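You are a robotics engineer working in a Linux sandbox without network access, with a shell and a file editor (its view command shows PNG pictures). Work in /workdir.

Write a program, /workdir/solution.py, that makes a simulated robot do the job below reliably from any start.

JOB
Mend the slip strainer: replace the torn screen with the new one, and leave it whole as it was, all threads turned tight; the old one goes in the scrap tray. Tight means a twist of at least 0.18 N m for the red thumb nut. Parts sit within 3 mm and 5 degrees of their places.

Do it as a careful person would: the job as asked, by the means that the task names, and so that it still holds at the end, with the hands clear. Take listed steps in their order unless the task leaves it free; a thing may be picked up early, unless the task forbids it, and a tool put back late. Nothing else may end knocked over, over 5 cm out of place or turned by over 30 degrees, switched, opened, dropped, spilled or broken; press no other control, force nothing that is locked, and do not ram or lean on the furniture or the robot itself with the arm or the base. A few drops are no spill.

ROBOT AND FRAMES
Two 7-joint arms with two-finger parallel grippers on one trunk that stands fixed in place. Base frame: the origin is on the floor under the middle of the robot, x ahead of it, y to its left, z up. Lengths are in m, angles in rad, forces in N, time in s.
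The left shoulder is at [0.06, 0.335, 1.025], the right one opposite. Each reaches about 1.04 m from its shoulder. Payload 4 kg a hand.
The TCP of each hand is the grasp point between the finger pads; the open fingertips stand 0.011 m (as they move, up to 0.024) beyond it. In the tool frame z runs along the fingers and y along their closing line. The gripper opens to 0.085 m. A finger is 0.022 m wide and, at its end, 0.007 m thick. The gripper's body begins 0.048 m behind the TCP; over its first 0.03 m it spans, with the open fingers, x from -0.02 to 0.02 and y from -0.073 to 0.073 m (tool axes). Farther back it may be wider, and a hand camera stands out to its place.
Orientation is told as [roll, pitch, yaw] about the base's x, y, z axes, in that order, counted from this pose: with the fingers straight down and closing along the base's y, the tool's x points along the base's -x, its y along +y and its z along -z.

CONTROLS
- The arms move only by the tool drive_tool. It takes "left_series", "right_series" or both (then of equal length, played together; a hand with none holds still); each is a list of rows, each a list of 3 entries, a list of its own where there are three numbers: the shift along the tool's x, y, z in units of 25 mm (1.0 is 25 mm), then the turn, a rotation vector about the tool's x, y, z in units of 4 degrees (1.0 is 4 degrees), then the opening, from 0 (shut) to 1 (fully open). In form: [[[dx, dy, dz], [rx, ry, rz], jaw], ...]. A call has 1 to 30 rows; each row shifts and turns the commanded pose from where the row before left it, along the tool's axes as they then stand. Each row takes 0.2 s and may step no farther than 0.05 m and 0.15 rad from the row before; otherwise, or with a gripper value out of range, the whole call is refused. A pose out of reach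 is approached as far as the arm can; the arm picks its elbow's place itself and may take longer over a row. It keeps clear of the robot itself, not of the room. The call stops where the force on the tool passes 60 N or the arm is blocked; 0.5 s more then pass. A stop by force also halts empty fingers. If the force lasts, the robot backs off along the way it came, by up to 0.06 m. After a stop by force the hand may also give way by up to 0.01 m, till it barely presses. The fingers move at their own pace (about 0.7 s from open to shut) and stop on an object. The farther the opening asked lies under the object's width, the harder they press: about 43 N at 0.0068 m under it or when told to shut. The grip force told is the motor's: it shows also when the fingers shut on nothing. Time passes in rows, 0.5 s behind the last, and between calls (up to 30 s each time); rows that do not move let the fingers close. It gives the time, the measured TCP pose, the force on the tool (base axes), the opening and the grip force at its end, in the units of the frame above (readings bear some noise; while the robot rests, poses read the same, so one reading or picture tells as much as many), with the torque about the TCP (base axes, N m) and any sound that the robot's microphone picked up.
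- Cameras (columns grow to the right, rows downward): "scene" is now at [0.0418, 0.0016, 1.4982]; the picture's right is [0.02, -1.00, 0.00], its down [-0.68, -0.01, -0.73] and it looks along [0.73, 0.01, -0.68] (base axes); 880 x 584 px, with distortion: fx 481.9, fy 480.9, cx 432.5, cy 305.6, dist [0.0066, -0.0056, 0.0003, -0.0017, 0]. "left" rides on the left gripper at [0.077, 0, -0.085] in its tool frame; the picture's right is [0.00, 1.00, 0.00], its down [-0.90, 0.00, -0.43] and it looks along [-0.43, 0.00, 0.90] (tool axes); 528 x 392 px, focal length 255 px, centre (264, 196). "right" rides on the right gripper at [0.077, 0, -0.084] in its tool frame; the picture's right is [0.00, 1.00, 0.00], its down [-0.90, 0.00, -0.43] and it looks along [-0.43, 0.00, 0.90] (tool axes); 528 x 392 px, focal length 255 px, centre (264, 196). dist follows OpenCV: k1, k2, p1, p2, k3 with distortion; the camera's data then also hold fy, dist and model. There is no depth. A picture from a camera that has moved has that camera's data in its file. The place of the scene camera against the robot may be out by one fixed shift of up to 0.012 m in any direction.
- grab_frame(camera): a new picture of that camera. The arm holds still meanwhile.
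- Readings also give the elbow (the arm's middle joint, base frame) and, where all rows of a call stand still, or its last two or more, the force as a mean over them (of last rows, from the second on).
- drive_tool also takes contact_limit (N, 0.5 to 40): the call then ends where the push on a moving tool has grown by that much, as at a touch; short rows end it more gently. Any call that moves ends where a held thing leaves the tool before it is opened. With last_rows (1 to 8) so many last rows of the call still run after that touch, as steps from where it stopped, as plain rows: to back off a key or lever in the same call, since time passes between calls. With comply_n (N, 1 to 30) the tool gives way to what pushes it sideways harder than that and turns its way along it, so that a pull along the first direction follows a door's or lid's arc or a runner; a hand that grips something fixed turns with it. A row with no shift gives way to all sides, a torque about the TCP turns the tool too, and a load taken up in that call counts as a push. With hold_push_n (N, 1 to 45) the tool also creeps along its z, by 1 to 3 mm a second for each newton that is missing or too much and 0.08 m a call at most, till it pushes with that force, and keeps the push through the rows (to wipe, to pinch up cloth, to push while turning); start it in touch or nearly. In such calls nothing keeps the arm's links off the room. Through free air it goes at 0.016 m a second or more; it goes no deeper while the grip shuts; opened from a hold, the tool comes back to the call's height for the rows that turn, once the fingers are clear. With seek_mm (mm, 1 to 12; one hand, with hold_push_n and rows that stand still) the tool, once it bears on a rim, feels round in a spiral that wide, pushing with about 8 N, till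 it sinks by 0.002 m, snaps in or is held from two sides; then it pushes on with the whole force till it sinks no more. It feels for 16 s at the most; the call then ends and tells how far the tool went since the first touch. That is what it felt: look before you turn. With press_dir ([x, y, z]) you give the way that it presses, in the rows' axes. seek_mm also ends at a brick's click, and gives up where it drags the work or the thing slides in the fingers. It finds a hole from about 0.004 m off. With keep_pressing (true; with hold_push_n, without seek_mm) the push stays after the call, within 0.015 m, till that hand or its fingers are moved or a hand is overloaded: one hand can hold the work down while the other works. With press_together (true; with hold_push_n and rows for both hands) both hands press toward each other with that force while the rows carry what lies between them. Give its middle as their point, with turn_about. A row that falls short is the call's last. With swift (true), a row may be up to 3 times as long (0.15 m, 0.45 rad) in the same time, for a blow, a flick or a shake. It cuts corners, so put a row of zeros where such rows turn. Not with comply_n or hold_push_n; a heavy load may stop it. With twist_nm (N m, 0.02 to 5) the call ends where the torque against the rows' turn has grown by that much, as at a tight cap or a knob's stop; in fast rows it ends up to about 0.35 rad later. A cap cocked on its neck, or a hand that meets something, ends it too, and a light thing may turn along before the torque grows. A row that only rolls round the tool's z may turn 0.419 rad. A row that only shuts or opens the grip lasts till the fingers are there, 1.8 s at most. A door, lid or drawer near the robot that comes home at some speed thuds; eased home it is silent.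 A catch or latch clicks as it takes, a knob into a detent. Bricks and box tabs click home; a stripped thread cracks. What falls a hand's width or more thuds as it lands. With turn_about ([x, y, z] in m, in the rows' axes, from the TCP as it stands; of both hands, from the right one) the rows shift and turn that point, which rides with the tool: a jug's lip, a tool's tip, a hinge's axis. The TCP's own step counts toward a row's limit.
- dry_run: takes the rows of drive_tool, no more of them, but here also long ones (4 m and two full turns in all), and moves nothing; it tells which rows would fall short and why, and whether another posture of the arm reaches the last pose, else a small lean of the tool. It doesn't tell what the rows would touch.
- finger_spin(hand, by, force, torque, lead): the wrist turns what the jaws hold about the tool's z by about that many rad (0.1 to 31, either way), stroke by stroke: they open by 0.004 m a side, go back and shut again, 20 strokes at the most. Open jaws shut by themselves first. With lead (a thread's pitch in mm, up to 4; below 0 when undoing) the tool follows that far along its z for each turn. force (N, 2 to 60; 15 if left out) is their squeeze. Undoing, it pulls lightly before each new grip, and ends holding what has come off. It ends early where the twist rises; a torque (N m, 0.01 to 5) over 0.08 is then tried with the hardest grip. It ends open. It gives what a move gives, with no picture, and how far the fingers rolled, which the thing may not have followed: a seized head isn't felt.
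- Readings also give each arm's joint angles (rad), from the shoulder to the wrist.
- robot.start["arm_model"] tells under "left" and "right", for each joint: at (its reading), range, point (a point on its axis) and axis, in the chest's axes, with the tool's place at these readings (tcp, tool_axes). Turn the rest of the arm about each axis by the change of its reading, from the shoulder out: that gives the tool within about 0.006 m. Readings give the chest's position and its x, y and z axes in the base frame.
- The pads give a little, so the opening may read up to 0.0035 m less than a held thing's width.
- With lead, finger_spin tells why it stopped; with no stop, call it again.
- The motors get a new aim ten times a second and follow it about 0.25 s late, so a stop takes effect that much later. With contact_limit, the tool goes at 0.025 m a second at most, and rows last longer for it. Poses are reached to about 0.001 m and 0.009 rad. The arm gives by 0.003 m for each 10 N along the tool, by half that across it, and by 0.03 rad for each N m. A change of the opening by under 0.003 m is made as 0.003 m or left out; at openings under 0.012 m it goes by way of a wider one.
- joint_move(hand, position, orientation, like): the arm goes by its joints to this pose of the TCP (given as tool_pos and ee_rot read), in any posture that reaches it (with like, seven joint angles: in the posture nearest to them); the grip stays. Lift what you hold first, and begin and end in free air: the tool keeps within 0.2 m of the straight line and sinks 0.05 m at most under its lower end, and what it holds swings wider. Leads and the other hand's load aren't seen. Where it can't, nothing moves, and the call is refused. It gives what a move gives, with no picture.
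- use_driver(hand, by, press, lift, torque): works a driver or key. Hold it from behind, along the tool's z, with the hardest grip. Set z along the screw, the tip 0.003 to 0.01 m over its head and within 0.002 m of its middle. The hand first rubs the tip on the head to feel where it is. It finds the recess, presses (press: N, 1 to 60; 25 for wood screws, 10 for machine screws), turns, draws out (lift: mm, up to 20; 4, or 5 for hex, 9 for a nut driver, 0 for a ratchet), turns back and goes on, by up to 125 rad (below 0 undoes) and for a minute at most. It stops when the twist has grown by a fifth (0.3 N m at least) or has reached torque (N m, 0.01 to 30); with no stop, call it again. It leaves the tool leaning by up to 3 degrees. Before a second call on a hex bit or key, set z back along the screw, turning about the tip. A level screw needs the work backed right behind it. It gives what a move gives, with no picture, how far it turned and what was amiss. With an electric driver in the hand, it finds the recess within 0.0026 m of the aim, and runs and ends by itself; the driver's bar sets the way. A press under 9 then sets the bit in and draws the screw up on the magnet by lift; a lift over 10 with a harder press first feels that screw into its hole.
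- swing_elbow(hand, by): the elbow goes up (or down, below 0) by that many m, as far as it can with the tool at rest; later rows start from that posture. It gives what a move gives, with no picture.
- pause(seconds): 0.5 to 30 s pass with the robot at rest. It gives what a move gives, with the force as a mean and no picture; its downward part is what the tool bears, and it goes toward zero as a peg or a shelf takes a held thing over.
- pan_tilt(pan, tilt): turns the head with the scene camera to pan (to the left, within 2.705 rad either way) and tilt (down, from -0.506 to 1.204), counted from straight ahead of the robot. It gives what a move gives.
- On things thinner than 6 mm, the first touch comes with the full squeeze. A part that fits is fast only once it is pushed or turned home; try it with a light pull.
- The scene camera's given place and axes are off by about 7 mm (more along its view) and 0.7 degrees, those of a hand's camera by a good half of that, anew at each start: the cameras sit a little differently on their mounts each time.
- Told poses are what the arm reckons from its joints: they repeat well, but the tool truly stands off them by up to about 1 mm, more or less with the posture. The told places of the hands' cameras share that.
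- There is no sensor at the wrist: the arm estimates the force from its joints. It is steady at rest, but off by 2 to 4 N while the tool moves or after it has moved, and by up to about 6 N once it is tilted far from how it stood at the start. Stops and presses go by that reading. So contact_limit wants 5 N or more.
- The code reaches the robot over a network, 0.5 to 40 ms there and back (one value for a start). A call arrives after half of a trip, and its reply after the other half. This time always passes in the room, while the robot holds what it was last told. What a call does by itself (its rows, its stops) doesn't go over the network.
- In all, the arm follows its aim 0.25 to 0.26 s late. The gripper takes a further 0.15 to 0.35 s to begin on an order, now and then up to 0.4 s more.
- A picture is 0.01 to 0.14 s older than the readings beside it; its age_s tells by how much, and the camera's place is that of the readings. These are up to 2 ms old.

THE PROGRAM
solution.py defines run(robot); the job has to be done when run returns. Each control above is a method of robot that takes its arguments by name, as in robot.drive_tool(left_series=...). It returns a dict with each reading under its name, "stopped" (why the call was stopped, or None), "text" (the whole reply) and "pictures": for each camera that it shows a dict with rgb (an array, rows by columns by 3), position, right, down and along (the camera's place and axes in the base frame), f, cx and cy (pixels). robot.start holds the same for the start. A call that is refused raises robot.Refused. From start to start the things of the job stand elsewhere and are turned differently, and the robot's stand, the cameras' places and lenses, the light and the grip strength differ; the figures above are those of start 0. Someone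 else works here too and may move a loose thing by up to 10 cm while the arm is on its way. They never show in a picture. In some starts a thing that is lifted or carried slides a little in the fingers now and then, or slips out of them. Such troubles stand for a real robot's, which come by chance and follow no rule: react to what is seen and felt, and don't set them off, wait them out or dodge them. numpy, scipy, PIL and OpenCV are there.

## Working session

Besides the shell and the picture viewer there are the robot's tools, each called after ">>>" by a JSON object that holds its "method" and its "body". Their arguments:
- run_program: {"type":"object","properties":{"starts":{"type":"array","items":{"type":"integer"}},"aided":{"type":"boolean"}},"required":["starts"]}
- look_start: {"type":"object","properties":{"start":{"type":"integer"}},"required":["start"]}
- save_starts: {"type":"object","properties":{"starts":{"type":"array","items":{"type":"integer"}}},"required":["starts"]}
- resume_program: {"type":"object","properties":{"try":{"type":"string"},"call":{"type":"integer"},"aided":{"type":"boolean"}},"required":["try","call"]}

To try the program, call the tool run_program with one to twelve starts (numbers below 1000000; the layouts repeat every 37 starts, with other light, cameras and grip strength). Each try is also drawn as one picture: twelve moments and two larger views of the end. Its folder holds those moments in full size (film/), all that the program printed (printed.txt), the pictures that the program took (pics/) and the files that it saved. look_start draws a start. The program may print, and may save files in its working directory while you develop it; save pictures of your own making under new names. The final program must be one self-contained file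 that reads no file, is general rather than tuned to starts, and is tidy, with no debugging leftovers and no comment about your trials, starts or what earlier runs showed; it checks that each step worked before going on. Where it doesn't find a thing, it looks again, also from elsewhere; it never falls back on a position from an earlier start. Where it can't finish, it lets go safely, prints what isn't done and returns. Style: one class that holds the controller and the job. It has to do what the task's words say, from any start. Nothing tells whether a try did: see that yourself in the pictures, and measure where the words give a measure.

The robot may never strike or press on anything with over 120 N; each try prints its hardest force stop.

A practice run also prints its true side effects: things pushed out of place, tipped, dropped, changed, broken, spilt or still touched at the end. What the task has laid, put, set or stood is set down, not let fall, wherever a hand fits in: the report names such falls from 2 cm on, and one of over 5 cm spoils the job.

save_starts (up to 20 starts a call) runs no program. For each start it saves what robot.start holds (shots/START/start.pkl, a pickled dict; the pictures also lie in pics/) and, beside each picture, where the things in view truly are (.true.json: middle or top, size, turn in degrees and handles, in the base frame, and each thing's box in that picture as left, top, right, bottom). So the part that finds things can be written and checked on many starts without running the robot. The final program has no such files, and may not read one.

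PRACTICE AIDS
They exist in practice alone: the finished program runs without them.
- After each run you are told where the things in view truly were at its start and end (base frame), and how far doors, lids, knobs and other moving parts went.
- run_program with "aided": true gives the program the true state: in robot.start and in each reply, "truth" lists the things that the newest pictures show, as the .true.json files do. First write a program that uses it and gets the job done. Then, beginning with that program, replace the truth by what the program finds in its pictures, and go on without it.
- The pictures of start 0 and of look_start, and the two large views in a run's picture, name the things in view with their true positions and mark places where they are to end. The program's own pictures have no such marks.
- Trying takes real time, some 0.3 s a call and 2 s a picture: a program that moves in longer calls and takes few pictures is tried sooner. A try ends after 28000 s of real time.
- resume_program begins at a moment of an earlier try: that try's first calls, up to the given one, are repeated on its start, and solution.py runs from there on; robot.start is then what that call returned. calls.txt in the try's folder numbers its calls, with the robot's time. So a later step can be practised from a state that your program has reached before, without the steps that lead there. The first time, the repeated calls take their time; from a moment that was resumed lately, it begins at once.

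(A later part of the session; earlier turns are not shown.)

```bash
cd /workdir; ls; ls w; wc -l w/main.py; sed -n 1,420p w/main.py
```

```text
pics
runs
shots
solution.py
start0
w
a.png
b.png
base0.py
base1.py
base2.py
bridge_cases.pkl
bridge_fit.pkl
brief.sh
build.sh
cand_a.pkl
cand_b.pkl
data.py
drops.py
dv.py
e.py
e1.py
e2.py
e3.py
ed.py
exp1.py
exp2.py
exp3.py
exp4.py
exp5.py
hook.py
ik.py
main.py
main_v1.py
main_v2.py
main_v3.py
main_v4.py
main_v5.py
mont.py
o1.txt
o2.txt
o3.txt
rv.py
sum.py
t1.py
t10.py
t11.py
t12.py
t13.py
t14.py
t15.py
t16.py
t17.py
t18.py
t19.py
t2.py
t20.py
t21.py
t22.py
t23.py
t24.py
t25.py
t26.py
t27.py
t3.py
t4.py
t5.py
t6.py
t7.py
t8.py
t9.py
vis.py
1514 w/main.py
"""Mends the slip strainer: thumb nuts and brush bridge off, torn screen into the scrap tray, new screen in,
bridge and nuts back on. Parts are found by fitting their outlines to the camera pictures; every grasp is
planned against the arms' reach and a height map of the table, and every step is checked by eye or by feel."""
from contextlib import suppress
from itertools import pairwise
from types import SimpleNamespace as Record

import cv2
import numpy as np
from scipy.spatial import cKDTree
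from scipy.spatial.transform import Rotation

# The robot
SIDES = {'left': 1, 'right': -1}
FINGERS_DOWN = np.diag([-1.0, 1.0, -1.0, 1.0])
FULL_OPENING = 0.085
UPPER_ARM, FOREARM, WRIST_TO_TCP = 0.42, 0.3143, 0.3095
EASY_REACH, FULL_REACH = 0.70, 0.731
LEAST_BEND, MOST_BEND = 0.25, 2.0
STEEPEST_HAND, EASY_TILT, SELF_RIGHTING = 1.0, 0.8, 0.65
MOUNT_SIGMA = {'left': [0.003, 0.003, 0.008, 0.007, 0.007, 0.007], 'right': [0.003, 0.003, 0.008, 0.007, 0.007, 0.007],
               'scene': [0.009, 0.009, 0.014, 0.013, 0.013, 0.013]}

# The table and its map
TABLE = 0.74
TABLE_CHROMA = np.array([-0.24, -0.17])
CELL = 0.005
CELLS = np.stack(np.meshgrid(np.arange(0.3, 1.15, CELL), np.arange(-0.65, 0.75, CELL), indexing='ij'), -1)
LOWEST_STRANGER, TALLEST_STRANGER = 0.06, 0.28
MEETING = np.array([0.59, 0.0, TABLE + 0.39])

# The strainer; heights count from the table
STUD_SPAN = 0.085
SCREEN_SEAT, BRIDGE_SEAT, NUT_SEAT, NUT_LEAD_IN = 0.087, 0.128, 0.136, 0.007
PLATE_TOP, TRAY_FLOOR = 0.008, 0.004
THREAD_PITCH_MM = 1.25
RUNNING_TORQUE, TIGHTENING_TORQUE, LOOSENING_TORQUE = 0.08, 0.4, 0.6

UP = np.array([0.0, 0.0, 1.0])
HOPELESS = 30.0
MOST_STEPS = 36


# Geometry

def frame(place=(0, 0, 0), yaw=0.0, pitch=0.0, roll=0.0):
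    pose = np.eye(4)
    pose[:3, :3] = Rotation.from_euler('xyz', [roll, pitch, yaw]).as_matrix()
    pose[:3, 3] = place
    return pose


def apply(pose, points):
    return np.asarray(points) @ pose[:3, :3].T + pose[:3, 3]


def shifted(pose, shift):
    new = pose.copy()
    new[:3, 3] += shift
    return new


def at_height(pose, z):
    return shifted(pose, (z - pose[2, 3]) * UP)


def nudged(pose, step, axes=np.eye(3)):
    """The pose shifted by step[:3] and turned about its own origin by step[3:], in the given axes."""
    new = shifted(pose, axes @ step[:3])
    new[:3, :3] = Rotation.from_rotvec(axes @ step[3:]).as_matrix() @ pose[:3, :3]
    return new


def distance(first, second):
    return np.linalg.norm(first[:3, 3] - second[:3, 3])


def turn(first, second):
    return np.arccos(np.clip((np.trace(first[:3, :3].T @ second[:3, :3]) - 1) / 2, -1, 1))


def lean(pose):
    return np.arccos(np.clip(pose[2, 2], -1, 1))


def heading(pose):
    return np.arctan2(pose[1, 0] - pose[0, 1], pose[0, 0] + pose[1, 1])


def wrap(angle):
    return (angle + np.pi) % (2 * np.pi) - np.pi


def twin_nearest(pose, other, symmetry):
    """Of the poses that look alike, turned about their own z by multiples of symmetry, the one nearest the other."""
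    angle = heading(np.linalg.inv(pose) @ other)
    return pose @ frame(yaw=round(angle / symmetry) * symmetry if symmetry else angle)


def ramp(value, zero, one):
    return np.clip((value - zero) / (one - zero), 0, 1)


def steps(limit, step):
    return np.arange(-round(limit / step), round(limit / step) + 1) * step


def circle(radius, z, sides=48, x=0.0, phase=0.0):
    angle = np.arange(sides) * 2 * np.pi / sides + phase
    return np.c_[x + radius * np.cos(angle), radius * np.sin(angle), np.full(sides, z)]


def rectangle(length, width, corner, z):
    arc = circle(corner, z, 24, phase=np.pi / 24)
    return arc + np.sign(arc) * [length / 2 - corner, width / 2 - corner, 0]


def prism(outline, bottom):
    return np.vstack([outline, outline * [1, 1, 0] + bottom * UP])


def block(*sections):
    """The corners of a solid between two level rectangles, each given as (x from, x to, y from, y to, z)."""
    return np.array([(x, y, z) for x0, x1, y0, y1, z in sections for x in (x0, x1) for y in (y0, y1)])


# The arm and the gripper

def shoulder(hand):
    return np.array([0.06, 0.335 * SIDES[hand], 1.025])


def azimuth(hand, place):
    return np.arctan2(*(np.asarray(place) - shoulder(hand))[1::-1])


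def hand_pose(place, yaw, pitch=0.0, roll=0.0):
    """The fingers pointing down at that yaw, then swung about the hand's level axes."""
    return frame(place, yaw) @ nudged(np.eye(4), [0, 0, 0, roll, pitch, 0]) @ FINGERS_DOWN


def backed(tool, gap, up=UP):
    """The hand pose drawn back by gap, as nearly along up as the open fingers allow."""
    way = up - tool[:3, 1] * (up @ tool[:3, 1])
    return shifted(tool, gap * way / np.linalg.norm(way))


def waiting_pose(hand):
    return hand_pose([0.36, 0.6 * SIDES[hand], 1.04], 1.5 * SIDES[hand])


def wrist_offset(hand, tool):
    return tool[:3, 3] - WRIST_TO_TCP * tool[:3, 2] - shoulder(hand)


def wrist_bend(hand, tool):
    """How far the hand is bent down from the forearm, with the elbow up."""
    offset = wrist_offset(hand, tool)
    span, outward = np.linalg.norm(offset), offset * [1, 1, 0] / np.linalg.norm(offset[:2])
    fold = np.arccos(np.clip((span ** 2 + FOREARM ** 2 - UPPER_ARM ** 2) / (2 * span * FOREARM), -1, 1))
    slope = np.arcsin(offset[2] / span) - fold
    return slope - np.arctan2(tool[2, 2], tool[:3, 2] @ outward)


def middle_yaw(hand, place):
    """The hand's yaw over that place with the last joint in the middle of its range."""
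    return azimuth(hand, place) + SIDES[hand] * (np.pi - 0.3)


def wrist_wind(hand, tool):
    """How far the last joint stands from the middle of its range."""
    return abs(wrap(heading(tool @ FINGERS_DOWN) - middle_yaw(hand, tool[:3, 3])))


def hand_angles(tool, near_yaw):
    """Yaw, pitch and roll of a hand pose, the yaw within half a turn of near_yaw."""
    yaw = near_yaw + wrap(heading(tool @ FINGERS_DOWN) - near_yaw)
    roll, pitch, _ = Rotation.from_matrix((frame(yaw=-yaw) @ tool @ FINGERS_DOWN)[:3, :3]).as_rotvec()
    return np.array([yaw, pitch, roll])


def too_far(hand, tool, reach=FULL_REACH):
    """Whether the arm is too short, or so stretched that the wrist cannot bend far enough."""
    span = np.linalg.norm(wrist_offset(hand, tool))
    return span > reach or (span > 0.64 and wrist_bend(hand, tool) > MOST_BEND)


def too_near(hand, tool):
    """Whether the elbow comes to stand over the shoulder, where the first joint may wind round to its end."""
    return np.linalg.norm(wrist_offset(hand, tool) - UPPER_ARM * UP) < FOREARM + 0.05


def is_workable(hand, tool, lift):
    """Whether the arm can take this pose and lift the hand from it by so much."""
    lifted = shifted(tool, lift * UP)
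    return (wrist_wind(hand, tool) < 2.5 and lean(tool @ FINGERS_DOWN) < STEEPEST_HAND
            and wrist_bend(hand, tool) > LEAST_BEND
            and not (too_far(hand, tool) or too_far(hand, lifted) or too_near(hand, lifted)))


def within_reach(hand, tool, reach=FULL_REACH):
    """The pose, shifted level toward the shoulder or away from it as far as the arm needs."""
    outward = wrist_offset(hand, tool) * [1, 1, 0]
    outward *= 0.002 / np.linalg.norm(outward)
    while too_far(hand, tool, reach) and wrist_offset(hand, tool) @ outward > 0.0004:
        tool = shifted(tool, -outward)
    while too_near(hand, tool):
        tool = shifted(tool, outward)
    return tool


def finger_tip(width):
    """How far the fingertips stand beyond the TCP at this opening."""
    return np.sqrt(0.0568 ** 2 - (width / 2 - 0.0054) ** 2) - 0.0325


def finger_solids(width):
    """The fingers, their links and the palm at this opening, in the tool frame."""
    half, tip = width / 2, finger_tip(width)
    finger = [block((-0.011, 0.011, half, half + 0.008, tip), (-0.011, 0.011, half, half + 0.008, tip - 0.038)),
              block((-0.011, 0.011, half + 0.004, half + 0.013, tip - 0.018),
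                    (-0.014, 0.014, half + 0.002, half + 0.027, tip - 0.047)),
              block((-0.02, 0.02, half + 0.001, half + 0.013, tip - 0.045), (-0.02, 0.02, 0.007, 0.02, -0.085)),
              block((-0.014, 0.014, half + 0.012, half + 0.03, tip - 0.044), (-0.014, 0.014, 0.045, 0.073, -0.092))]
    palm = block((-0.038, 0.038, -0.045, 0.045, -0.08), (-0.038, 0.038, -0.045, 0.045, -0.085))
    return finger + [solid * [1, -1, 1] for solid in finger] + [palm]


def gripper_points(width):
    """Points throughout the gripper, its camera and the wrist, in the tool frame."""
    camera = block((0.05, 0.105, -0.025, 0.025, -0.072), (0.04, 0.115, -0.025, 0.025, -0.125))
    wrist = block((-0.045, 0.045, -0.045, 0.045, -0.13), (-0.045, 0.075, -0.05, 0.05, -0.22))
    mix = np.array([[1, 0], [2 / 3, 1 / 3], [1 / 3, 2 / 3], [0, 1]])
    return np.vstack([np.kron(mix, np.kron(mix, mix)) @ solid for solid in finger_solids(width) + [camera, wrist]])


# The parts. Features are outlines to look for: the silhouette of a 'solid' or what shows through a 'hole', with the
# colour on its inner side (None for any edge). Marks are points that have a colour or, with a negative weight, lie
# just beside it. Sites are places to pinch.

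def feature(kind, colour, *loops, facing=0, upright=None):
    """An outline. With facing 1 or -1 it shows only from the part's top or from its underside; with upright True or
    False it is used only while the part is, or is not, about upright."""
    return Record(kind=kind, colour=colour, loops=loops, facing=facing, upright=upright)


def site(pose, depth, swing, cost=0.0):
    """The pads close along the pose's y and reach depth past its origin, coming from within swing of its z."""
    return Record(pose=pose, depth=depth, swing=swing, cost=cost)


def make_part(name, features, solids, foot=0.0, symmetry=np.pi, marks=(), least=(0.14, 0.7), **handling):
    """A part; a fit counts only with at least that share of its outlines seen and that agreement."""
    return Record(name=name, features=features, solids=solids, foot=foot, symmetry=symmetry, marks=marks,
                  least=least, pose=None, seat=None, **handling)


def grasps(part, up):
    """The costs and tool poses, in the part's frame, of all its grasps by a hand that comes from about that side."""
    for place in part.sites:
        x, _, z = up @ place.pose[:3, :3]
        level = np.arctan2(x, z)
        for pitch in part.pitches:
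            if abs(level + pitch) < place.swing:
                reach = (place.depth - 0.011 * abs(np.sin(pitch))) / np.cos(pitch)
                yield place.cost, place.pose @ frame(pitch=level + pitch) @ FINGERS_DOWN @ frame((reach - 0.0235) * UP)


def second_grasp(part, first):
    """The cost and tool pose of the best grasp from the part's top while another hand holds it at the first."""
    holder, taker = cKDTree(apply(first, gripper_points(part.width[1]))), gripper_points(part.opening)
    return min(((cost + lean(grasp @ FINGERS_DOWN) + 1000 * max(0.012 - holder.query(apply(grasp, taker))[0].min(), 0),
                 grasp) for cost, grasp in grasps(part, UP)), key=lambda choice: choice[0])


def body_points(part):
    corners = np.vstack([solid[::max(len(solid) // 16, 1)] for solid in part.solids])
    return np.vstack([corners * [k, k, 1] for k in (1, 0.75, 0.5, 0.25)])


def clearance(part, pose):
    """How far the part's lowest point is above the table."""
    return apply(pose, np.vstack(part.solids))[:, 2].min() - TABLE


def make_stand():
    plate = rectangle(0.2088, 0.1291, 0.0129, 0.0067)
    posts = [prism(circle(0.008, 0.142, 8, x), 0) for x in (-STUD_SPAN, STUD_SPAN)]
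    return make_part('strainer stand', [feature('solid', 'teal', prism(plate, 0))],
                     [prism(plate, 0), prism(circle(0.0575, 0.075, 16), 0)] + posts)


def make_tray():
    rim = rectangle(0.168, 0.168, 0.0092, 0.0274)
    wall = block((0.08, 0.084, -0.084, 0.084, 0), (0.08, 0.084, -0.084, 0.084, 0.028))
    return make_part('scrap tray', [feature('solid', 'red', rim, rectangle(0.16, 0.16, 0.0092, 0))],
                     [prism(rim * [1, 1, 0.15], 0)] + [apply(frame(yaw=k * np.pi / 2), wall) for k in range(4)],
                     symmetry=np.pi / 2)


def make_screen(name, colour):
    outer, inner = circle(0.0575, 0.02), circle(0.0533, 0.02)
    features = [feature('solid', colour, prism(outer, -0.0113), circle(0.0512, -0.02)),
                feature('hole', colour, inner, circle(0.0488, -0.016), facing=1),
                feature('solid', None, outer), feature('solid', 'darker', inner, facing=1)]
    marks = [(colour, prism(circle(0.0555, 0.017, 16), -0.009), 1.0), (colour, circle(0.068, 0.02, 16), -0.5)]
    sites = [site(frame(yaw=k * np.pi / 12) @ frame([0.0554, 0, 0.02], yaw), 0.024, 0.9)
             for k in range(24) for yaw in (-np.pi / 2, np.pi / 2)]
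    wall = block((0.053, 0.056, -0.015, 0.015, 0.02), (0.053, 0.056, -0.015, 0.015, -0.011))
    solids = [prism(circle(0.0512, -0.016, 16), -0.02)] + [apply(frame(yaw=k * np.pi / 6), wall) for k in range(12)]
    return make_part(name, features, solids, foot=0.02, symmetry=0.0, marks=marks, sites=sites,
                     pitches=(0.0, 0.3, 0.45, 0.6, 0.8), width=(0.002, 0.009), opening=0.022, lift=0.09, hover=0.038,
                     entry=0.018)


def make_bridge():
    bar = rectangle(0.198, 0.0268, 0.0084, 0)
    knob = np.vstack([prism(circle(0.0124, 0.0226, 24), 0.009), circle(0.0104, 0.0246, 24)])
    arm, brush = (block((-0.0055, 0.0055, -0.0437, 0.0437, -0.0392), (-0.0055, 0.0055, -0.0437, 0.0437, z))
                  for z in (-0.0472, -0.056))
    features = [feature('solid', 'grey', prism(bar, -0.002), upright=True), feature('solid', 'black', knob),
                feature('solid', 'wood', arm), feature('solid', 'wood', arm[:, [1, 0, 2]], facing=-1),
                feature('solid', None, prism(bar, -0.006), upright=False),
                feature('solid', None, bar, facing=1, upright=False),
                feature('solid', None, bar - 0.006 * UP, facing=-1, upright=False)]
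    for x in (-STUD_SPAN, STUD_SPAN):
        features += [feature('hole', 'grey', circle(0.0053, 0, 16, x), circle(0.0053, -0.002, 16, x), upright=True),
                     feature('solid', None, circle(0.0053, 0, 16, x), facing=1)]
    strip = np.array([(x, y, -0.002) for x in steps(0.092, 0.023) for y in (-0.009, 0.009) if x])
    cross = np.vstack([circle(radius, -0.043, 4) for radius in (0.024, 0.039)])
    marks = [('grey', strip, 1.0), ('grey', strip * [1, 2.4, 1], -0.7), ('wood', cross, 0.6),
             ('black', circle(0.007, 0.017, 4), 0.4), ('black', circle(0.022, 0.017, 4), -0.3)]
    halves = [frame(yaw=yaw) for yaw in (0, np.pi)]
    sites = [site(frame(-0.003 * UP) @ half, 0.021, 1.1) for half in halves]
    sites += [site(end @ frame([0, 0.031, -0.046], np.pi / 2, 0.75 * np.pi) @ half, 0.009, 1.2)
              for end in halves for half in halves]
    return make_part('brush bridge', features, [prism(bar, -0.006), knob, brush, brush[:, [1, 0, 2]]], foot=0.056,
                     marks=marks, sites=sites, pitches=(-0.3, 0.0, 0.25, 0.45, 0.6), width=(0.005, 0.034),
                     opening=0.047, lift=0.085, hover=0.06, entry=0.034)


def make_nut(name):
    top, underside, collar = circle(0.0148, 0.008, 8), circle(0.0148, -0.0026, 8), circle(0.008, -0.008, 16)
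    features = [feature('solid', 'red', top, underside), feature('solid', None, top, facing=1),
                feature('solid', 'darker', circle(0.00415, 0.008, 8), facing=1),
                feature('solid', 'yellow', prism(collar, -0.0035), facing=-1),
                feature('solid', 'darker', circle(0.0047, -0.008, 8), facing=-1)]
    marks = [('red', prism(circle(0.012, 0.006, 8), -0.001), 1.0), ('red', circle(0.022, 0.003, 8), -1.3),
             ('yellow', circle(0.006, -0.008, 4), 0.3)]
    sites = [site(frame(yaw=k * np.pi / 12), 0.006, 2 * np.pi, 3.0 * (k % 3 > 0)) for k in range(24)]
    return make_part(name, features, [np.vstack([top, underside, collar])], foot=0.008, symmetry=np.pi / 4, marks=marks,
                     least=(0.33, 0.89), sites=sites, pitches=(-0.4, 0.0, 0.3, 0.55, 0.8), width=(0.022, 0.034),
                     opening=0.045, lift=0.02, hover=0.03, entry=0.013, tight=False)


def assembly(stand, parts):
    """The stand with these parts on their seats, as one thing to look for."""
    features = stand.features + [feature(item.kind, item.colour, *[apply(part.seat, loop) for loop in item.loops])
                                 for part in parts for item in part.features[:1]]
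    return make_part('strainer', features, stand.solids)


# Pictures

def colour_maps(rgb):
    """For each material, how much each pixel looks like it. The table serves as the white balance."""
    image = cv2.GaussianBlur(rgb.astype(np.float32), (0, 0), 0.7)
    log = np.log(image + 8)
    chroma = np.dstack([log[..., 0] - log[..., 1], log[..., 2] - log[..., 1]])
    light = image.max(axis=2)
    cast, level = np.array([0.0, -0.03]), 160.0
    for radius in (0.16, 0.1, 0.06):
        table = (np.linalg.norm(chroma - TABLE_CHROMA - cast, axis=2) < radius) & (light > 70)
        if table.sum() > 2000:
            cast, level = np.median(chroma[table], axis=0) - TABLE_CHROMA, float(np.median(light[table]))
    a, b = np.moveaxis(chroma - cast.astype(np.float32), 2, 0)
    hue, strength, lit = np.degrees(np.arctan2(b, a)), np.hypot(a, b), ramp(light, 15, 30)
    vivid = ramp(strength - 0.2 * ramp(light / level, 0.9, 0.45), 0.33, 0.45)

    def near(middle, spread):
        return ramp(np.abs((hue - middle + 180) % 360 - 180), spread + 8, spread) * lit

    return {'red': near(-14, 20) * ramp(strength, 0.3, 0.6),
            'green': near(-150, 13) * vivid,
            'yellow': near(-84, 12) * ramp(strength, 0.25, 0.55),
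            'wood': near(-74, 14) * ramp(strength, 0.15, 0.28) * ramp(strength, 1.0, 0.7),
            'teal': near(176, 14) * ramp(strength, 0.12, 0.25),
            'grey': ramp(np.maximum(strength * 0.7, -a - 0.7 * b - 0.03), 0.22, 0.12),
            'black': ramp(light, 70, 40),
            'darker': -1.5 * np.log(image.sum(axis=2) + 20),
            'table': near(-140, 18) * ramp(-a, 0.12, 0.18) * (1 - vivid)}


def make_view(picture, mount):
    """A picture with its camera's pose, its colour maps and a mask of what is clear to see."""
    given = np.eye(4)
    given[:3] = np.c_[picture['right'], picture['down'], picture['along'], picture['position']]
    return Record(pose=given @ mount, image=picture['rgb'].astype(np.float32), maps=colour_maps(picture['rgb']),
                  focal=np.array([picture['f'], picture.get('fy', picture['f'])]), dist=picture.get('dist'),
                  centre=np.array([picture['cx'], picture['cy']]) - 0.5, clear=np.float32(1))


def masked(view, solids):
    """The view with its border and these solids blanked out."""
    clear = np.ones(view.image.shape[:2], np.uint8)
    for corners in solids:
        cv2.fillConvexPoly(clear, cv2.convexHull(project(view, corners).astype(np.int32)), 0)
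    return Record(**{**vars(view), 'clear': view.clear * cv2.erode(clear, np.ones((5, 5), np.uint8), borderValue=0)})


def project(view, points, camera=None):
    camera = view.pose if camera is None else camera
    local = (points - camera[:3, 3]) @ camera[:3, :3]
    plane = np.clip(local[..., :2] / np.maximum(local[..., 2:], 0.005), -8, 8)
    if view.dist is not None:
        k1, k2, p1, p2 = view.dist[:4]
        x, y = np.moveaxis(np.clip(plane, -1.3, 1.3), -1, 0)
        r2 = x * x + y * y
        plane = plane + np.stack([x * r2 * (k1 + k2 * r2) + 2 * p1 * x * y + p2 * (r2 + 2 * x * x),
                                  y * r2 * (k1 + k2 * r2) + 2 * p2 * x * y + p1 * (r2 + 2 * y * y)], -1)
```

```bash
cd /workdir; sed -n 420,860p w/main.py
```

```text
                                  y * r2 * (k1 + k2 * r2) + 2 * p2 * x * y + p1 * (r2 + 2 * y * y)], -1)
    return plane * view.focal + view.centre


def sample(layer, pixels):
    grid = pixels.astype(np.float32).reshape(len(pixels), -1, 2)
    return cv2.remap(layer, grid, None, cv2.INTER_LINEAR).reshape(pixels.shape[:-1] + layer.shape[2:])


def silhouette(view, pose, corners):
    """Points along the silhouette of a convex solid, in its own frame, and their outward normals in the picture."""
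    pixels = project(view, apply(pose, corners))
    first = cv2.convexHull(pixels.astype(np.float32), returnPoints=False).ravel()
    second = np.roll(first, -1)
    sides = pixels[second] - pixels[first]
    lengths = np.linalg.norm(sides, axis=1) + 1e-9
    ends = np.cumsum(lengths)
    count = int(np.clip(ends[-1] / 2, 16, 300))
    along = (np.arange(count) + 0.5) * ends[-1] / count
    side = np.searchsorted(ends, along)
    rest = ((ends[side] - along) / lengths[side])[:, None]
    points = corners[first[side]] * rest + corners[second[side]] * (1 - rest)
    return points, sides[side][:, ::-1] * [1, -1] / lengths[side, None]


def outline(view, pose, item):
    """Points along a feature's outline and their normals, which point away from the material."""
    if item.facing * (pose[:3, 2] @ (view.pose - pose)[:3, 3]) < 0 or item.upright == (lean(pose) > 0.6):
        return (), ()
    if item.kind == 'solid':
        return silhouette(view, pose, np.vstack(item.loops))
    points, normals = [], []
    for loop, other in (item.loops, item.loops[::-1]):
        rim, outward = silhouette(view, pose, loop)
        window = project(view, apply(pose, other)).astype(np.float32)
        shows = [cv2.pointPolygonTest(window, tuple(pixel), False) > 0 for pixel in project(view, apply(pose, rim))]
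        points.append(rim[shows])
        normals.append(-outward[shows])
    return np.vstack(points), np.vstack(normals)


def find_edges(view, pixels, normals, colour, span):
    """Along each normal, the offset of the likeliest edge of that colour within span pixels, and its weight."""
    offsets = np.arange(-span - 3, span + 3.1, 0.5)
    line = pixels[:, None] + offsets[:, None] * normals[:, None]
    sideways = normals[:, None, ::-1] * [1, -1]
    profile = sum(sample(view.image, line + k * sideways) for k in (-1, 0, 1)) / 3

    def at(values, shift):
        return values[:, 6 + shift:len(offsets) - 6 + shift]

    slope = np.linalg.norm(profile[:, 2:] - profile[:, :-2], axis=2)
    before, here, after = (at(slope, k) for k in (-2, -1, 0))
    contrast = np.linalg.norm(at(profile, 3) - at(profile, -3), axis=2) / (np.linalg.norm(at(profile, 0), axis=2) + 60)
    weight = (here >= before) * (here > after) * ramp(contrast, 0.04, 0.14) * ramp(here, 3, 8)
    weight = weight * at(sample(view.clear, line), 0)
    if colour:
        evidence = sample(view.maps[colour], line)
        weight = weight * ramp(at(evidence, -3) + at(evidence, -5) - at(evidence, 3) - at(evidence, 5), 0.2, 1.2)
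    sharpest = here / (cv2.dilate(here, np.ones((1, 11), np.uint8)) + 1e-6)
    row = np.arange(len(pixels))
    best = np.argmax(weight * sharpest * np.exp(-0.7 * (offsets[6:-6] / span) ** 2), axis=1)
    before, here, after = before[row, best], here[row, best], after[row, best]
    fraction = np.clip((after - before) / np.maximum(2 * (2 * here - before - after), 1e-6), -0.5, 0.5)
    return offsets[6 + best] + 0.5 * fraction, weight[row, best]


def guess(part, pose, sigma, axes=np.eye(3)):
    """A pose to be refined; sigma bounds its three shifts and three turns in the given axes."""
    return Record(part=part, pose=pose, sigma=np.array(sigma, float), axes=axes)


def match_edges(views, guesses, poses, span):
    """Pairs the outline points that each view shows with edges in its picture."""
    matches = []
    for v, view in enumerate(views):
        for g, (item, pose) in enumerate(zip(guesses, poses)):
            for line in item.part.features:
                points, normals = outline(view, pose, line)
                if len(points) and (line.colour or span <= 4):
                    pixels = project(view, apply(pose, points))
                    shows = sample(view.clear, pixels) > 0.9
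                    if shows.any():
                        points, normals, pixels = points[shows], normals[shows], pixels[shows]
                        offset, weight = find_edges(view, pixels, normals, line.colour, span)
                        matches.append(Record(view=v, guess=g, points=points, normals=normals, weight=weight,
                                              edge=pixels + offset[:, None] * normals))
    return matches


def fit(views, guesses, spans=(8, 5, 3, 2, 2), mount_sigma=(0,) * 6):
    """Moves the guesses, and with mount_sigma the camera on its mount, until the outlines lie on the pictures'
    edges. Rates each guess and returns the camera's correction."""
    sigma = np.concatenate([item.sigma for item in guesses] + [mount_sigma])
    free = np.flatnonzero(sigma)
    starts, cameras = [item.pose for item in guesses], [view.pose for view in views]
    x = np.zeros(len(sigma))

    def placed(values):
        moves = values.reshape(-1, 6)
        correction = nudged(np.eye(4), moves[-1])
        return ([nudged(start, move, item.axes) for start, move, item in zip(starts, moves, guesses)],
                [camera @ correction for camera in cameras])

    def misses(values):
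        poses, eyes = placed(values)
        return np.concatenate([((project(views[m.view], apply(poses[m.guess], m.points), eyes[m.view]) - m.edge)
                                * m.normals).sum(axis=1) for m in matches])

    for span in spans:
        matches = match_edges(views, guesses, placed(x)[0], span)
        if not matches:
            break
        weights = np.concatenate([m.weight for m in matches])
        base, miss = x.copy(), misses(x)
        jacobian = np.stack([(misses(x + 1e-5 * np.eye(len(x))[k]) - miss) / 1e-5 * sigma[k] for k in free], axis=1)
        for scale in np.geomspace(span, max(span / 6, 0.4), 8):
            left = miss + jacobian @ ((x - base)[free] / sigma[free])
            trust = 0.3 * weights / (1 + (left / scale) ** 2) ** 2 / max(scale, 1)
            normal = jacobian.T @ (jacobian * trust[:, None]) + np.eye(len(free))
            x[free] -= sigma[free] * np.linalg.solve(normal, jacobian.T @ (trust * left) + x[free] / sigma[free])
        for view, eye in zip(views, placed(x)[1]):
            view.pose = eye
    for item, pose in zip(guesses, placed(x)[0]):
        item.pose = twin_nearest(pose, item.pose, item.part.symmetry)
        rate(views, item)
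    return nudged(np.eye(4), x[-6:])


def rate(views, item):
    """Sets how well the pictures bear a guess out. Hidden stretches of outline count neither for nor against it."""
    found, total, denied = np.zeros(len(views)), np.full(len(views), 1e-6), 0.0
    for v, view in enumerate(views):
        for line in item.part.features:
            points, normals = outline(view, item.pose, line)
            if not len(points):
                continue
            pixels = project(view, apply(item.pose, points))
            hit, any_edge = (weight * (np.abs(offset) < 1.3) for offset, weight in
                             (find_edges(view, pixels, normals, colour, 2) for colour in (line.colour, None)))
            found[v] += hit.sum()
            total[v] += len(points)
            if line.colour not in (None, 'darker'):
                against = np.maximum(sample(view.maps['table'], pixels - 2.5 * normals),
                                     0.5 * (1 - any_edge) * sample(view.maps[line.colour], pixels + 2.5 * normals))
                denied += ((1 - hit) * against * sample(view.clear, pixels)).sum()
    item.seen, item.shares = found.sum() / total.sum(), found / total
    item.agreement = found.sum() / (found.sum() + denied + 1)
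    item.merit = item.seen * item.agreement ** 2
    item.good = found.sum() > 14 and item.seen > item.part.least[0] and item.agreement > item.part.least[1]


def brass_on_top(views, item):
    """Whether a nut's brass collar shows on the side where, by this guess, its top would be."""
    def brass(view, radius):
        pixels = project(view, apply(item.pose, circle(radius, 0.011, 16)))
        return sample(np.maximum(view.maps['yellow'], view.maps['wood']) * view.clear, pixels).mean()

    return any((brass(view, 0.003) + brass(view, 0.006)) / 2 - brass(view, 0.014) > 0.22
               for view, share in zip(views, item.shares)
               if share > 0.3 and item.pose[:3, 2] @ (view.pose - item.pose)[:3, 3] > -0.2 * distance(view.pose, item.pose))


def scan(view, part, poses, shifts, step, count=4):
    """The few best of all these poses, each moved by each shift, by the colours on either side of their outlines."""
    peaks = []
    for pose in poses:
        score = np.zeros(len(shifts))
        lines = [line for line in part.features if line.colour not in (None, 'darker')]
        outlines = [outline(view, pose, line) for line in lines]
        thin = max(sum(len(points) for points, _ in outlines) // 70, 1)
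        for line, (points, normals) in zip(lines, outlines):
            if len(points):
                points, across = apply(pose, points[::thin]), step * normals[::thin] @ view.pose[:3, :2].T
                for block_start in range(0, len(shifts), 5000):
                    batch = slice(block_start, block_start + 5000)
                    inner, outer = (project(view, shifts[batch, None] + points + k * across) for k in (-1, 1))
                    contrast = sample(view.maps[line.colour], inner) - sample(view.maps[line.colour], outer)
                    score[batch] += (contrast * sample(view.clear, inner) * sample(view.clear, outer)).sum(axis=1)
        score *= thin / max(sum(len(points) for points, _ in outlines), 1)
        for _ in range(count):
            best = np.argmax(score)
            peaks.append((score[best], shifted(pose, shifts[best])))
            score[np.linalg.norm(shifts - shifts[best], axis=1) < 0.02] = -1
    chosen = []
    for score, pose in sorted(peaks, key=lambda peak: -peak[0]):
        if score > 0.08 and len(chosen) < count and all(distance(pose, other) > 0.015 or turn(pose, other) > 0.2
                                                        for other in chosen):
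            chosen.append(pose)
    return chosen


def tumble(views, part, middle, extent):
    """The likeliest poses of a part that lies any way up within the extent around the middle, best first.
    Random poses climb toward the part's colours in all views at once."""
    random, corners = np.random.default_rng(0), body_points(part)[::3]
    turns = Rotation.random(20000, random_state=random)
    places = middle + random.uniform(-extent, extent, (len(turns), 3)) * [1, 1, 0.6]
    for scale in np.geomspace(1, 0.1, 12):
        axes = turns.as_matrix()
        places[:, 2] = np.maximum(places[:, 2], TABLE - (axes[:, 2] @ corners.T).min(axis=1))
        score = np.zeros(len(places))
        for colour, points, weight in part.marks:
            placed = places[:, None] + points @ axes.transpose(0, 2, 1)
            for view in views:
                blur = 0.008 * scale * view.focal[0] / np.linalg.norm(view.pose[:3, 3] - middle)
                layer = cv2.GaussianBlur(view.maps[colour] * view.clear, (0, 0), blur)
                score += weight * sample(layer, project(view, placed)).mean(axis=1)
        order = np.argsort(-score)
        niches = np.round(np.c_[places / 0.025, axes[:, :, 2] / 0.6][order])
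        best = order[np.sort(np.unique(niches, axis=0, return_index=True)[1])[:1000]]
        crowd = np.tril(np.linalg.norm(places[best, None] - places[best], axis=2) < 0.03).sum(axis=1)
        poses = [np.vstack([np.c_[axes[k], places[k]], [0, 0, 0, 1]]) for k in best[crowd <= 6][:14]]
        parents = np.repeat(best[crowd <= 25][:200], 30)
        noise = scale * random.normal(size=(len(parents), 6)) * (np.arange(len(parents)) % 30 / 29)[:, None]
        places = places[parents] + 0.015 * noise[:, :3]
        turns = turns[parents] * Rotation.from_rotvec(0.6 * noise[:, 3:])
    return poses


def best_fit(views, guesses, spans):
    """The best borne out of these rival guesses, or None. The first one wins a close contest."""
    for item in guesses:
        fit(views, [item], spans)
    best = max(guesses, key=lambda item: item.merit * (1.15 if item is guesses[0] else 1), default=None)
    return best if best and best.good else None


def likeliest(fits):
    return max(filter(None, fits), key=lambda item: item.merit, default=None)


def cell_of(points):
    index = np.round((points[..., :2] - CELLS[0, 0]) / CELL).astype(int)
    return tuple(np.moveaxis(np.clip(index, 0, np.array(CELLS.shape[:2]) - 1), -1, 0))


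def footprint(corners):
    mask = np.zeros(CELLS.shape[:2], np.uint8)
    cv2.fillConvexPoly(mask, cv2.convexHull(np.stack(cell_of(corners)[::-1], axis=1).astype(np.int32)), 1)
    return mask


def widened(layer, radius):
    size = 2 * round(radius / CELL) + 1
    return cv2.dilate(layer, cv2.getStructuringElement(cv2.MORPH_ELLIPSE, (size, size)))


class StrainerRepair:
    """The controller and the job. InterruptedError ends one step, RuntimeError the whole job."""

    def __init__(self, robot):
        self.robot = robot
        self.state = dict(robot.start)
        self.opening = {hand: FULL_OPENING for hand in SIDES}
        self.mounts = {camera: np.eye(4) for camera in MOUNT_SIGMA}
        self.hand = None
        self.load, self.hold = None, None
        self.tried = []
        self.ceiling = np.full(CELLS.shape[:2], TALLEST_STRANGER, np.float32)
        self.stand, self.tray, self.bridge = make_stand(), make_tray(), make_bridge()
        self.torn, self.new = make_screen('torn screen', 'yellow'), make_screen('new screen', 'green')
        self.nuts = [make_nut('first thumb nut'), make_nut('second thumb nut')]
        self.parts = [self.stand, self.tray, self.bridge, self.torn, self.new] + self.nuts
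        self.torn.seat = self.new.seat = frame(SCREEN_SEAT * UP)
        self.bridge.seat = frame(BRIDGE_SEAT * UP)
        for nut, x in zip(self.nuts, (-STUD_SPAN, STUD_SPAN)):
            nut.seat = frame([x, 0, NUT_SEAT])
        self.mounted = [self.torn, self.bridge] + self.nuts

    # The job

    def run(self):
        try:
            self.survey()
            for _ in range(2):
                self.work()
                self.inspect()
                if not self.undone():
                    print('The strainer is mended and the torn screen lies in the scrap tray.')
                    break
            else:
                raise RuntimeError('the parts do not stay in their places')
        except (RuntimeError, InterruptedError, self.robot.Refused) as trouble:
            print(f'Stopped: {trouble}. Not done: {"; ".join(self.undone() or ["the final check"])}.')
        self.withdraw()

    def undone(self):
        """The parts of the job that are still open, in words."""
        scrapped = self.torn not in self.mounted and self.has_arrived(self.torn, 'tray')
        fitted = self.new in self.mounted
        checks = [('torn screen into the scrap tray', scrapped), ('new screen into the strainer', fitted),
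                  ('brush bridge back on', fitted and self.bridge in self.mounted)]
        return [task for task, done in checks + [(f'{nut.name} tight', nut.tight) for nut in self.nuts] if not done]

    def work(self):
        """Takes step after step until none is left. After a mishap the part is first looked for anew."""
        lost = None
        for _ in range(MOST_STEPS):
            try:
                if lost:
                    self.find(lost)
                step, lost = self.next_step(), None
                if step is None:
                    return
                self.advance(*step)
            except InterruptedError as trouble:
                print(f'Trying again: {trouble}.')
                lost = lost or (None if self.load else step[0])
        raise RuntimeError('too many steps have failed')

    def next_step(self):
        """The part that is due as things stand, and whether it goes to its 'seat', the 'tray' or the 'table'.
        The strainer is opened, topmost part first, while the torn screen or a fallen nut is in it."""
        if self.load:
            return self.load, 'table'
        fallen_in = any(np.linalg.norm((nut.pose - self.stand.pose)[:2, 3]) < 0.05 for nut in self.nuts)
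        covers = [part for part in self.nuts + [self.bridge] if not self.has_arrived(part, 'table')]
        if covers and (fallen_in or self.torn in self.mounted):
            return max(covers, key=lambda part: part.pose[2, 3]), 'table'
        if not self.has_arrived(self.torn, 'tray'):
            return self.torn, 'tray'
        for part in [self.new, self.bridge] + self.nuts[::-1]:
            if part not in self.mounted or (part in self.nuts and not part.tight):
                return part, 'seat'
        return None

    def advance(self, part, destination):
        """Takes one step with a part toward its destination. A nut that binds on its way down comes off again."""
        if part in self.nuts and part in self.mounted:
            if destination == 'seat' and self.run_down(part):
                part.tight = self.tighten(part)
                return
            self.unscrew(part)
            destination = 'table'
        elif part is not self.load:
            destination = self.pick(part, destination)
        if self.place(part, destination) == 'seat' and self.has_arrived(part, 'seat'):
            self.mounted.append(part)

    def survey(self):
        """Finds the parts, calibrates the three cameras on the strainer and maps the table."""
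        for hand in SIDES:
            self.use(hand)
            self.unwind_shoulder()
        self.park()
        strainer = assembly(self.stand, self.mounted)
        for pan, tilt in ((0.08, 0.82), (-0.3, 0.82), (0.45, 0.82), (0.08, 0.6)):
            self.call('pan_tilt', pan=pan, tilt=tilt)
            overview = self.look('scene')
            if found := self.search([overview], strainer, frame([0.68, 0.05, TABLE]), (0.24, 0.45)):
                break
        else:
            raise RuntimeError('the strainer is nowhere to be seen')
        self.move_stand(found.pose)
        views = [view for hand in SIDES for view in self.calibrate(hand, strainer)]
        self.align(overview)
        for view in views + [overview]:
            self.chart(view)
        for part in (self.tray, self.new):
            if found := self.search([overview], part, frame([0.7, 0, TABLE + part.foot]), (0.26, 0.55)):
                part.pose = found.pose
            else:
                self.find(part)
        for part in self.parts:
            self.ceiling[widened(footprint(apply(part.pose, np.vstack(part.solids))), 0.015) > 0] = 0

    def inspect(self):
        """Looks the tray and the finished strainer over."""
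        for part in [self.torn, self.tray] + self.mounted:
            if not self.look_at(part):
                self.find(part)
        for part in self.mounted:
            if distance(part.pose, self.stand.pose @ part.seat) > 0.004:
                raise RuntimeError(f'the {part.name} is not in its place')

    def withdraw(self):
        """Sets down whatever is still held, on a bare spot or else where it is, and takes the hand away."""
        def let_go():
            self.move(at_height(self.tool(), TABLE), pace=0.005, contact_limit=6)
            self.release(self.load)

        for action in (lambda: self.load and self.place(self.load, 'table'), lambda: self.load and let_go(), self.park):
            try:
                action()
            except (RuntimeError, InterruptedError, self.robot.Refused) as trouble:
                print(f'While withdrawing: {trouble}.')

    # Threads

    def unscrew(self, nut):
        """Spins the nut up its stud until it comes off in the fingers."""
        nut.tight = False
        for _ in range(6):
            self.straddle(nut)
            if 'come off' in self.spin(-1, 30, LOOSENING_TORQUE)[0]:
                self.grip(0.0)
                self.take_over(nut, FINGERS_DOWN @ frame(-0.019 * UP))
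                return
        raise InterruptedError(f'the {nut.name} does not come off')

    def run_down(self, nut):
        """Spins the nut down lightly until it binds. Returns whether it then lies on the bridge."""
        bound = False
        for _ in range(7):
            self.straddle(nut)
            if bound:
                return nut.pose[2, 3] < TABLE + NUT_SEAT + 0.002
            bound = 'twist' in self.spin(1, 25, RUNNING_TORQUE)[0]
        return False

    def tighten(self, nut):
        """Turns the nut on until a fresh grip meets the tightening torque at once. Returns whether it did."""
        for turns in range(5):
            stop, rolled = self.spin(1, 25, TIGHTENING_TORQUE)
            self.straddle(nut)
            if turns and 'torque asked' in stop and rolled < 1.0:
                return nut.pose[2, 3] < TABLE + NUT_SEAT + 0.002
        return False

    def spinning_pose(self, nut):
        """The hand upright over the nut's stud, its fingertips just short of the nut's underside."""
        seat = apply(self.stand.pose, nut.seat[:3, 3])
        place = np.array([*(seat[:2] + nut.pose[:2, 3]) / 2, np.clip(nut.pose[2, 3], seat[2], seat[2] + 0.01) + 0.018])
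        return hand_pose(place, middle_yaw(self.hand, place))

    def straddle(self, nut):
        """Centres the open fingers of the nearer hand on a nut that is on its stud, with the wrist unwound."""
        for _ in range(5):
            self.use(self.nearer_hand(nut.pose[:3, 3], 0.01))
            goal = self.spinning_pose(nut)
            around = distance(goal, self.tool()) < 0.008
            if around:
                self.opening[self.hand] = nut.opening
                self.move(goal, unwind=True)
            else:
                self.travel(shifted(goal, nut.hover * UP), nut.opening)
            self.sight_on_stud(nut)
            if distance(goal, self.spinning_pose(nut)) < (0.006 if around else 0.02):
                goal = self.spinning_pose(nut)
                self.move(at_height(goal, self.tool()[2, 3]), exact=True)
```

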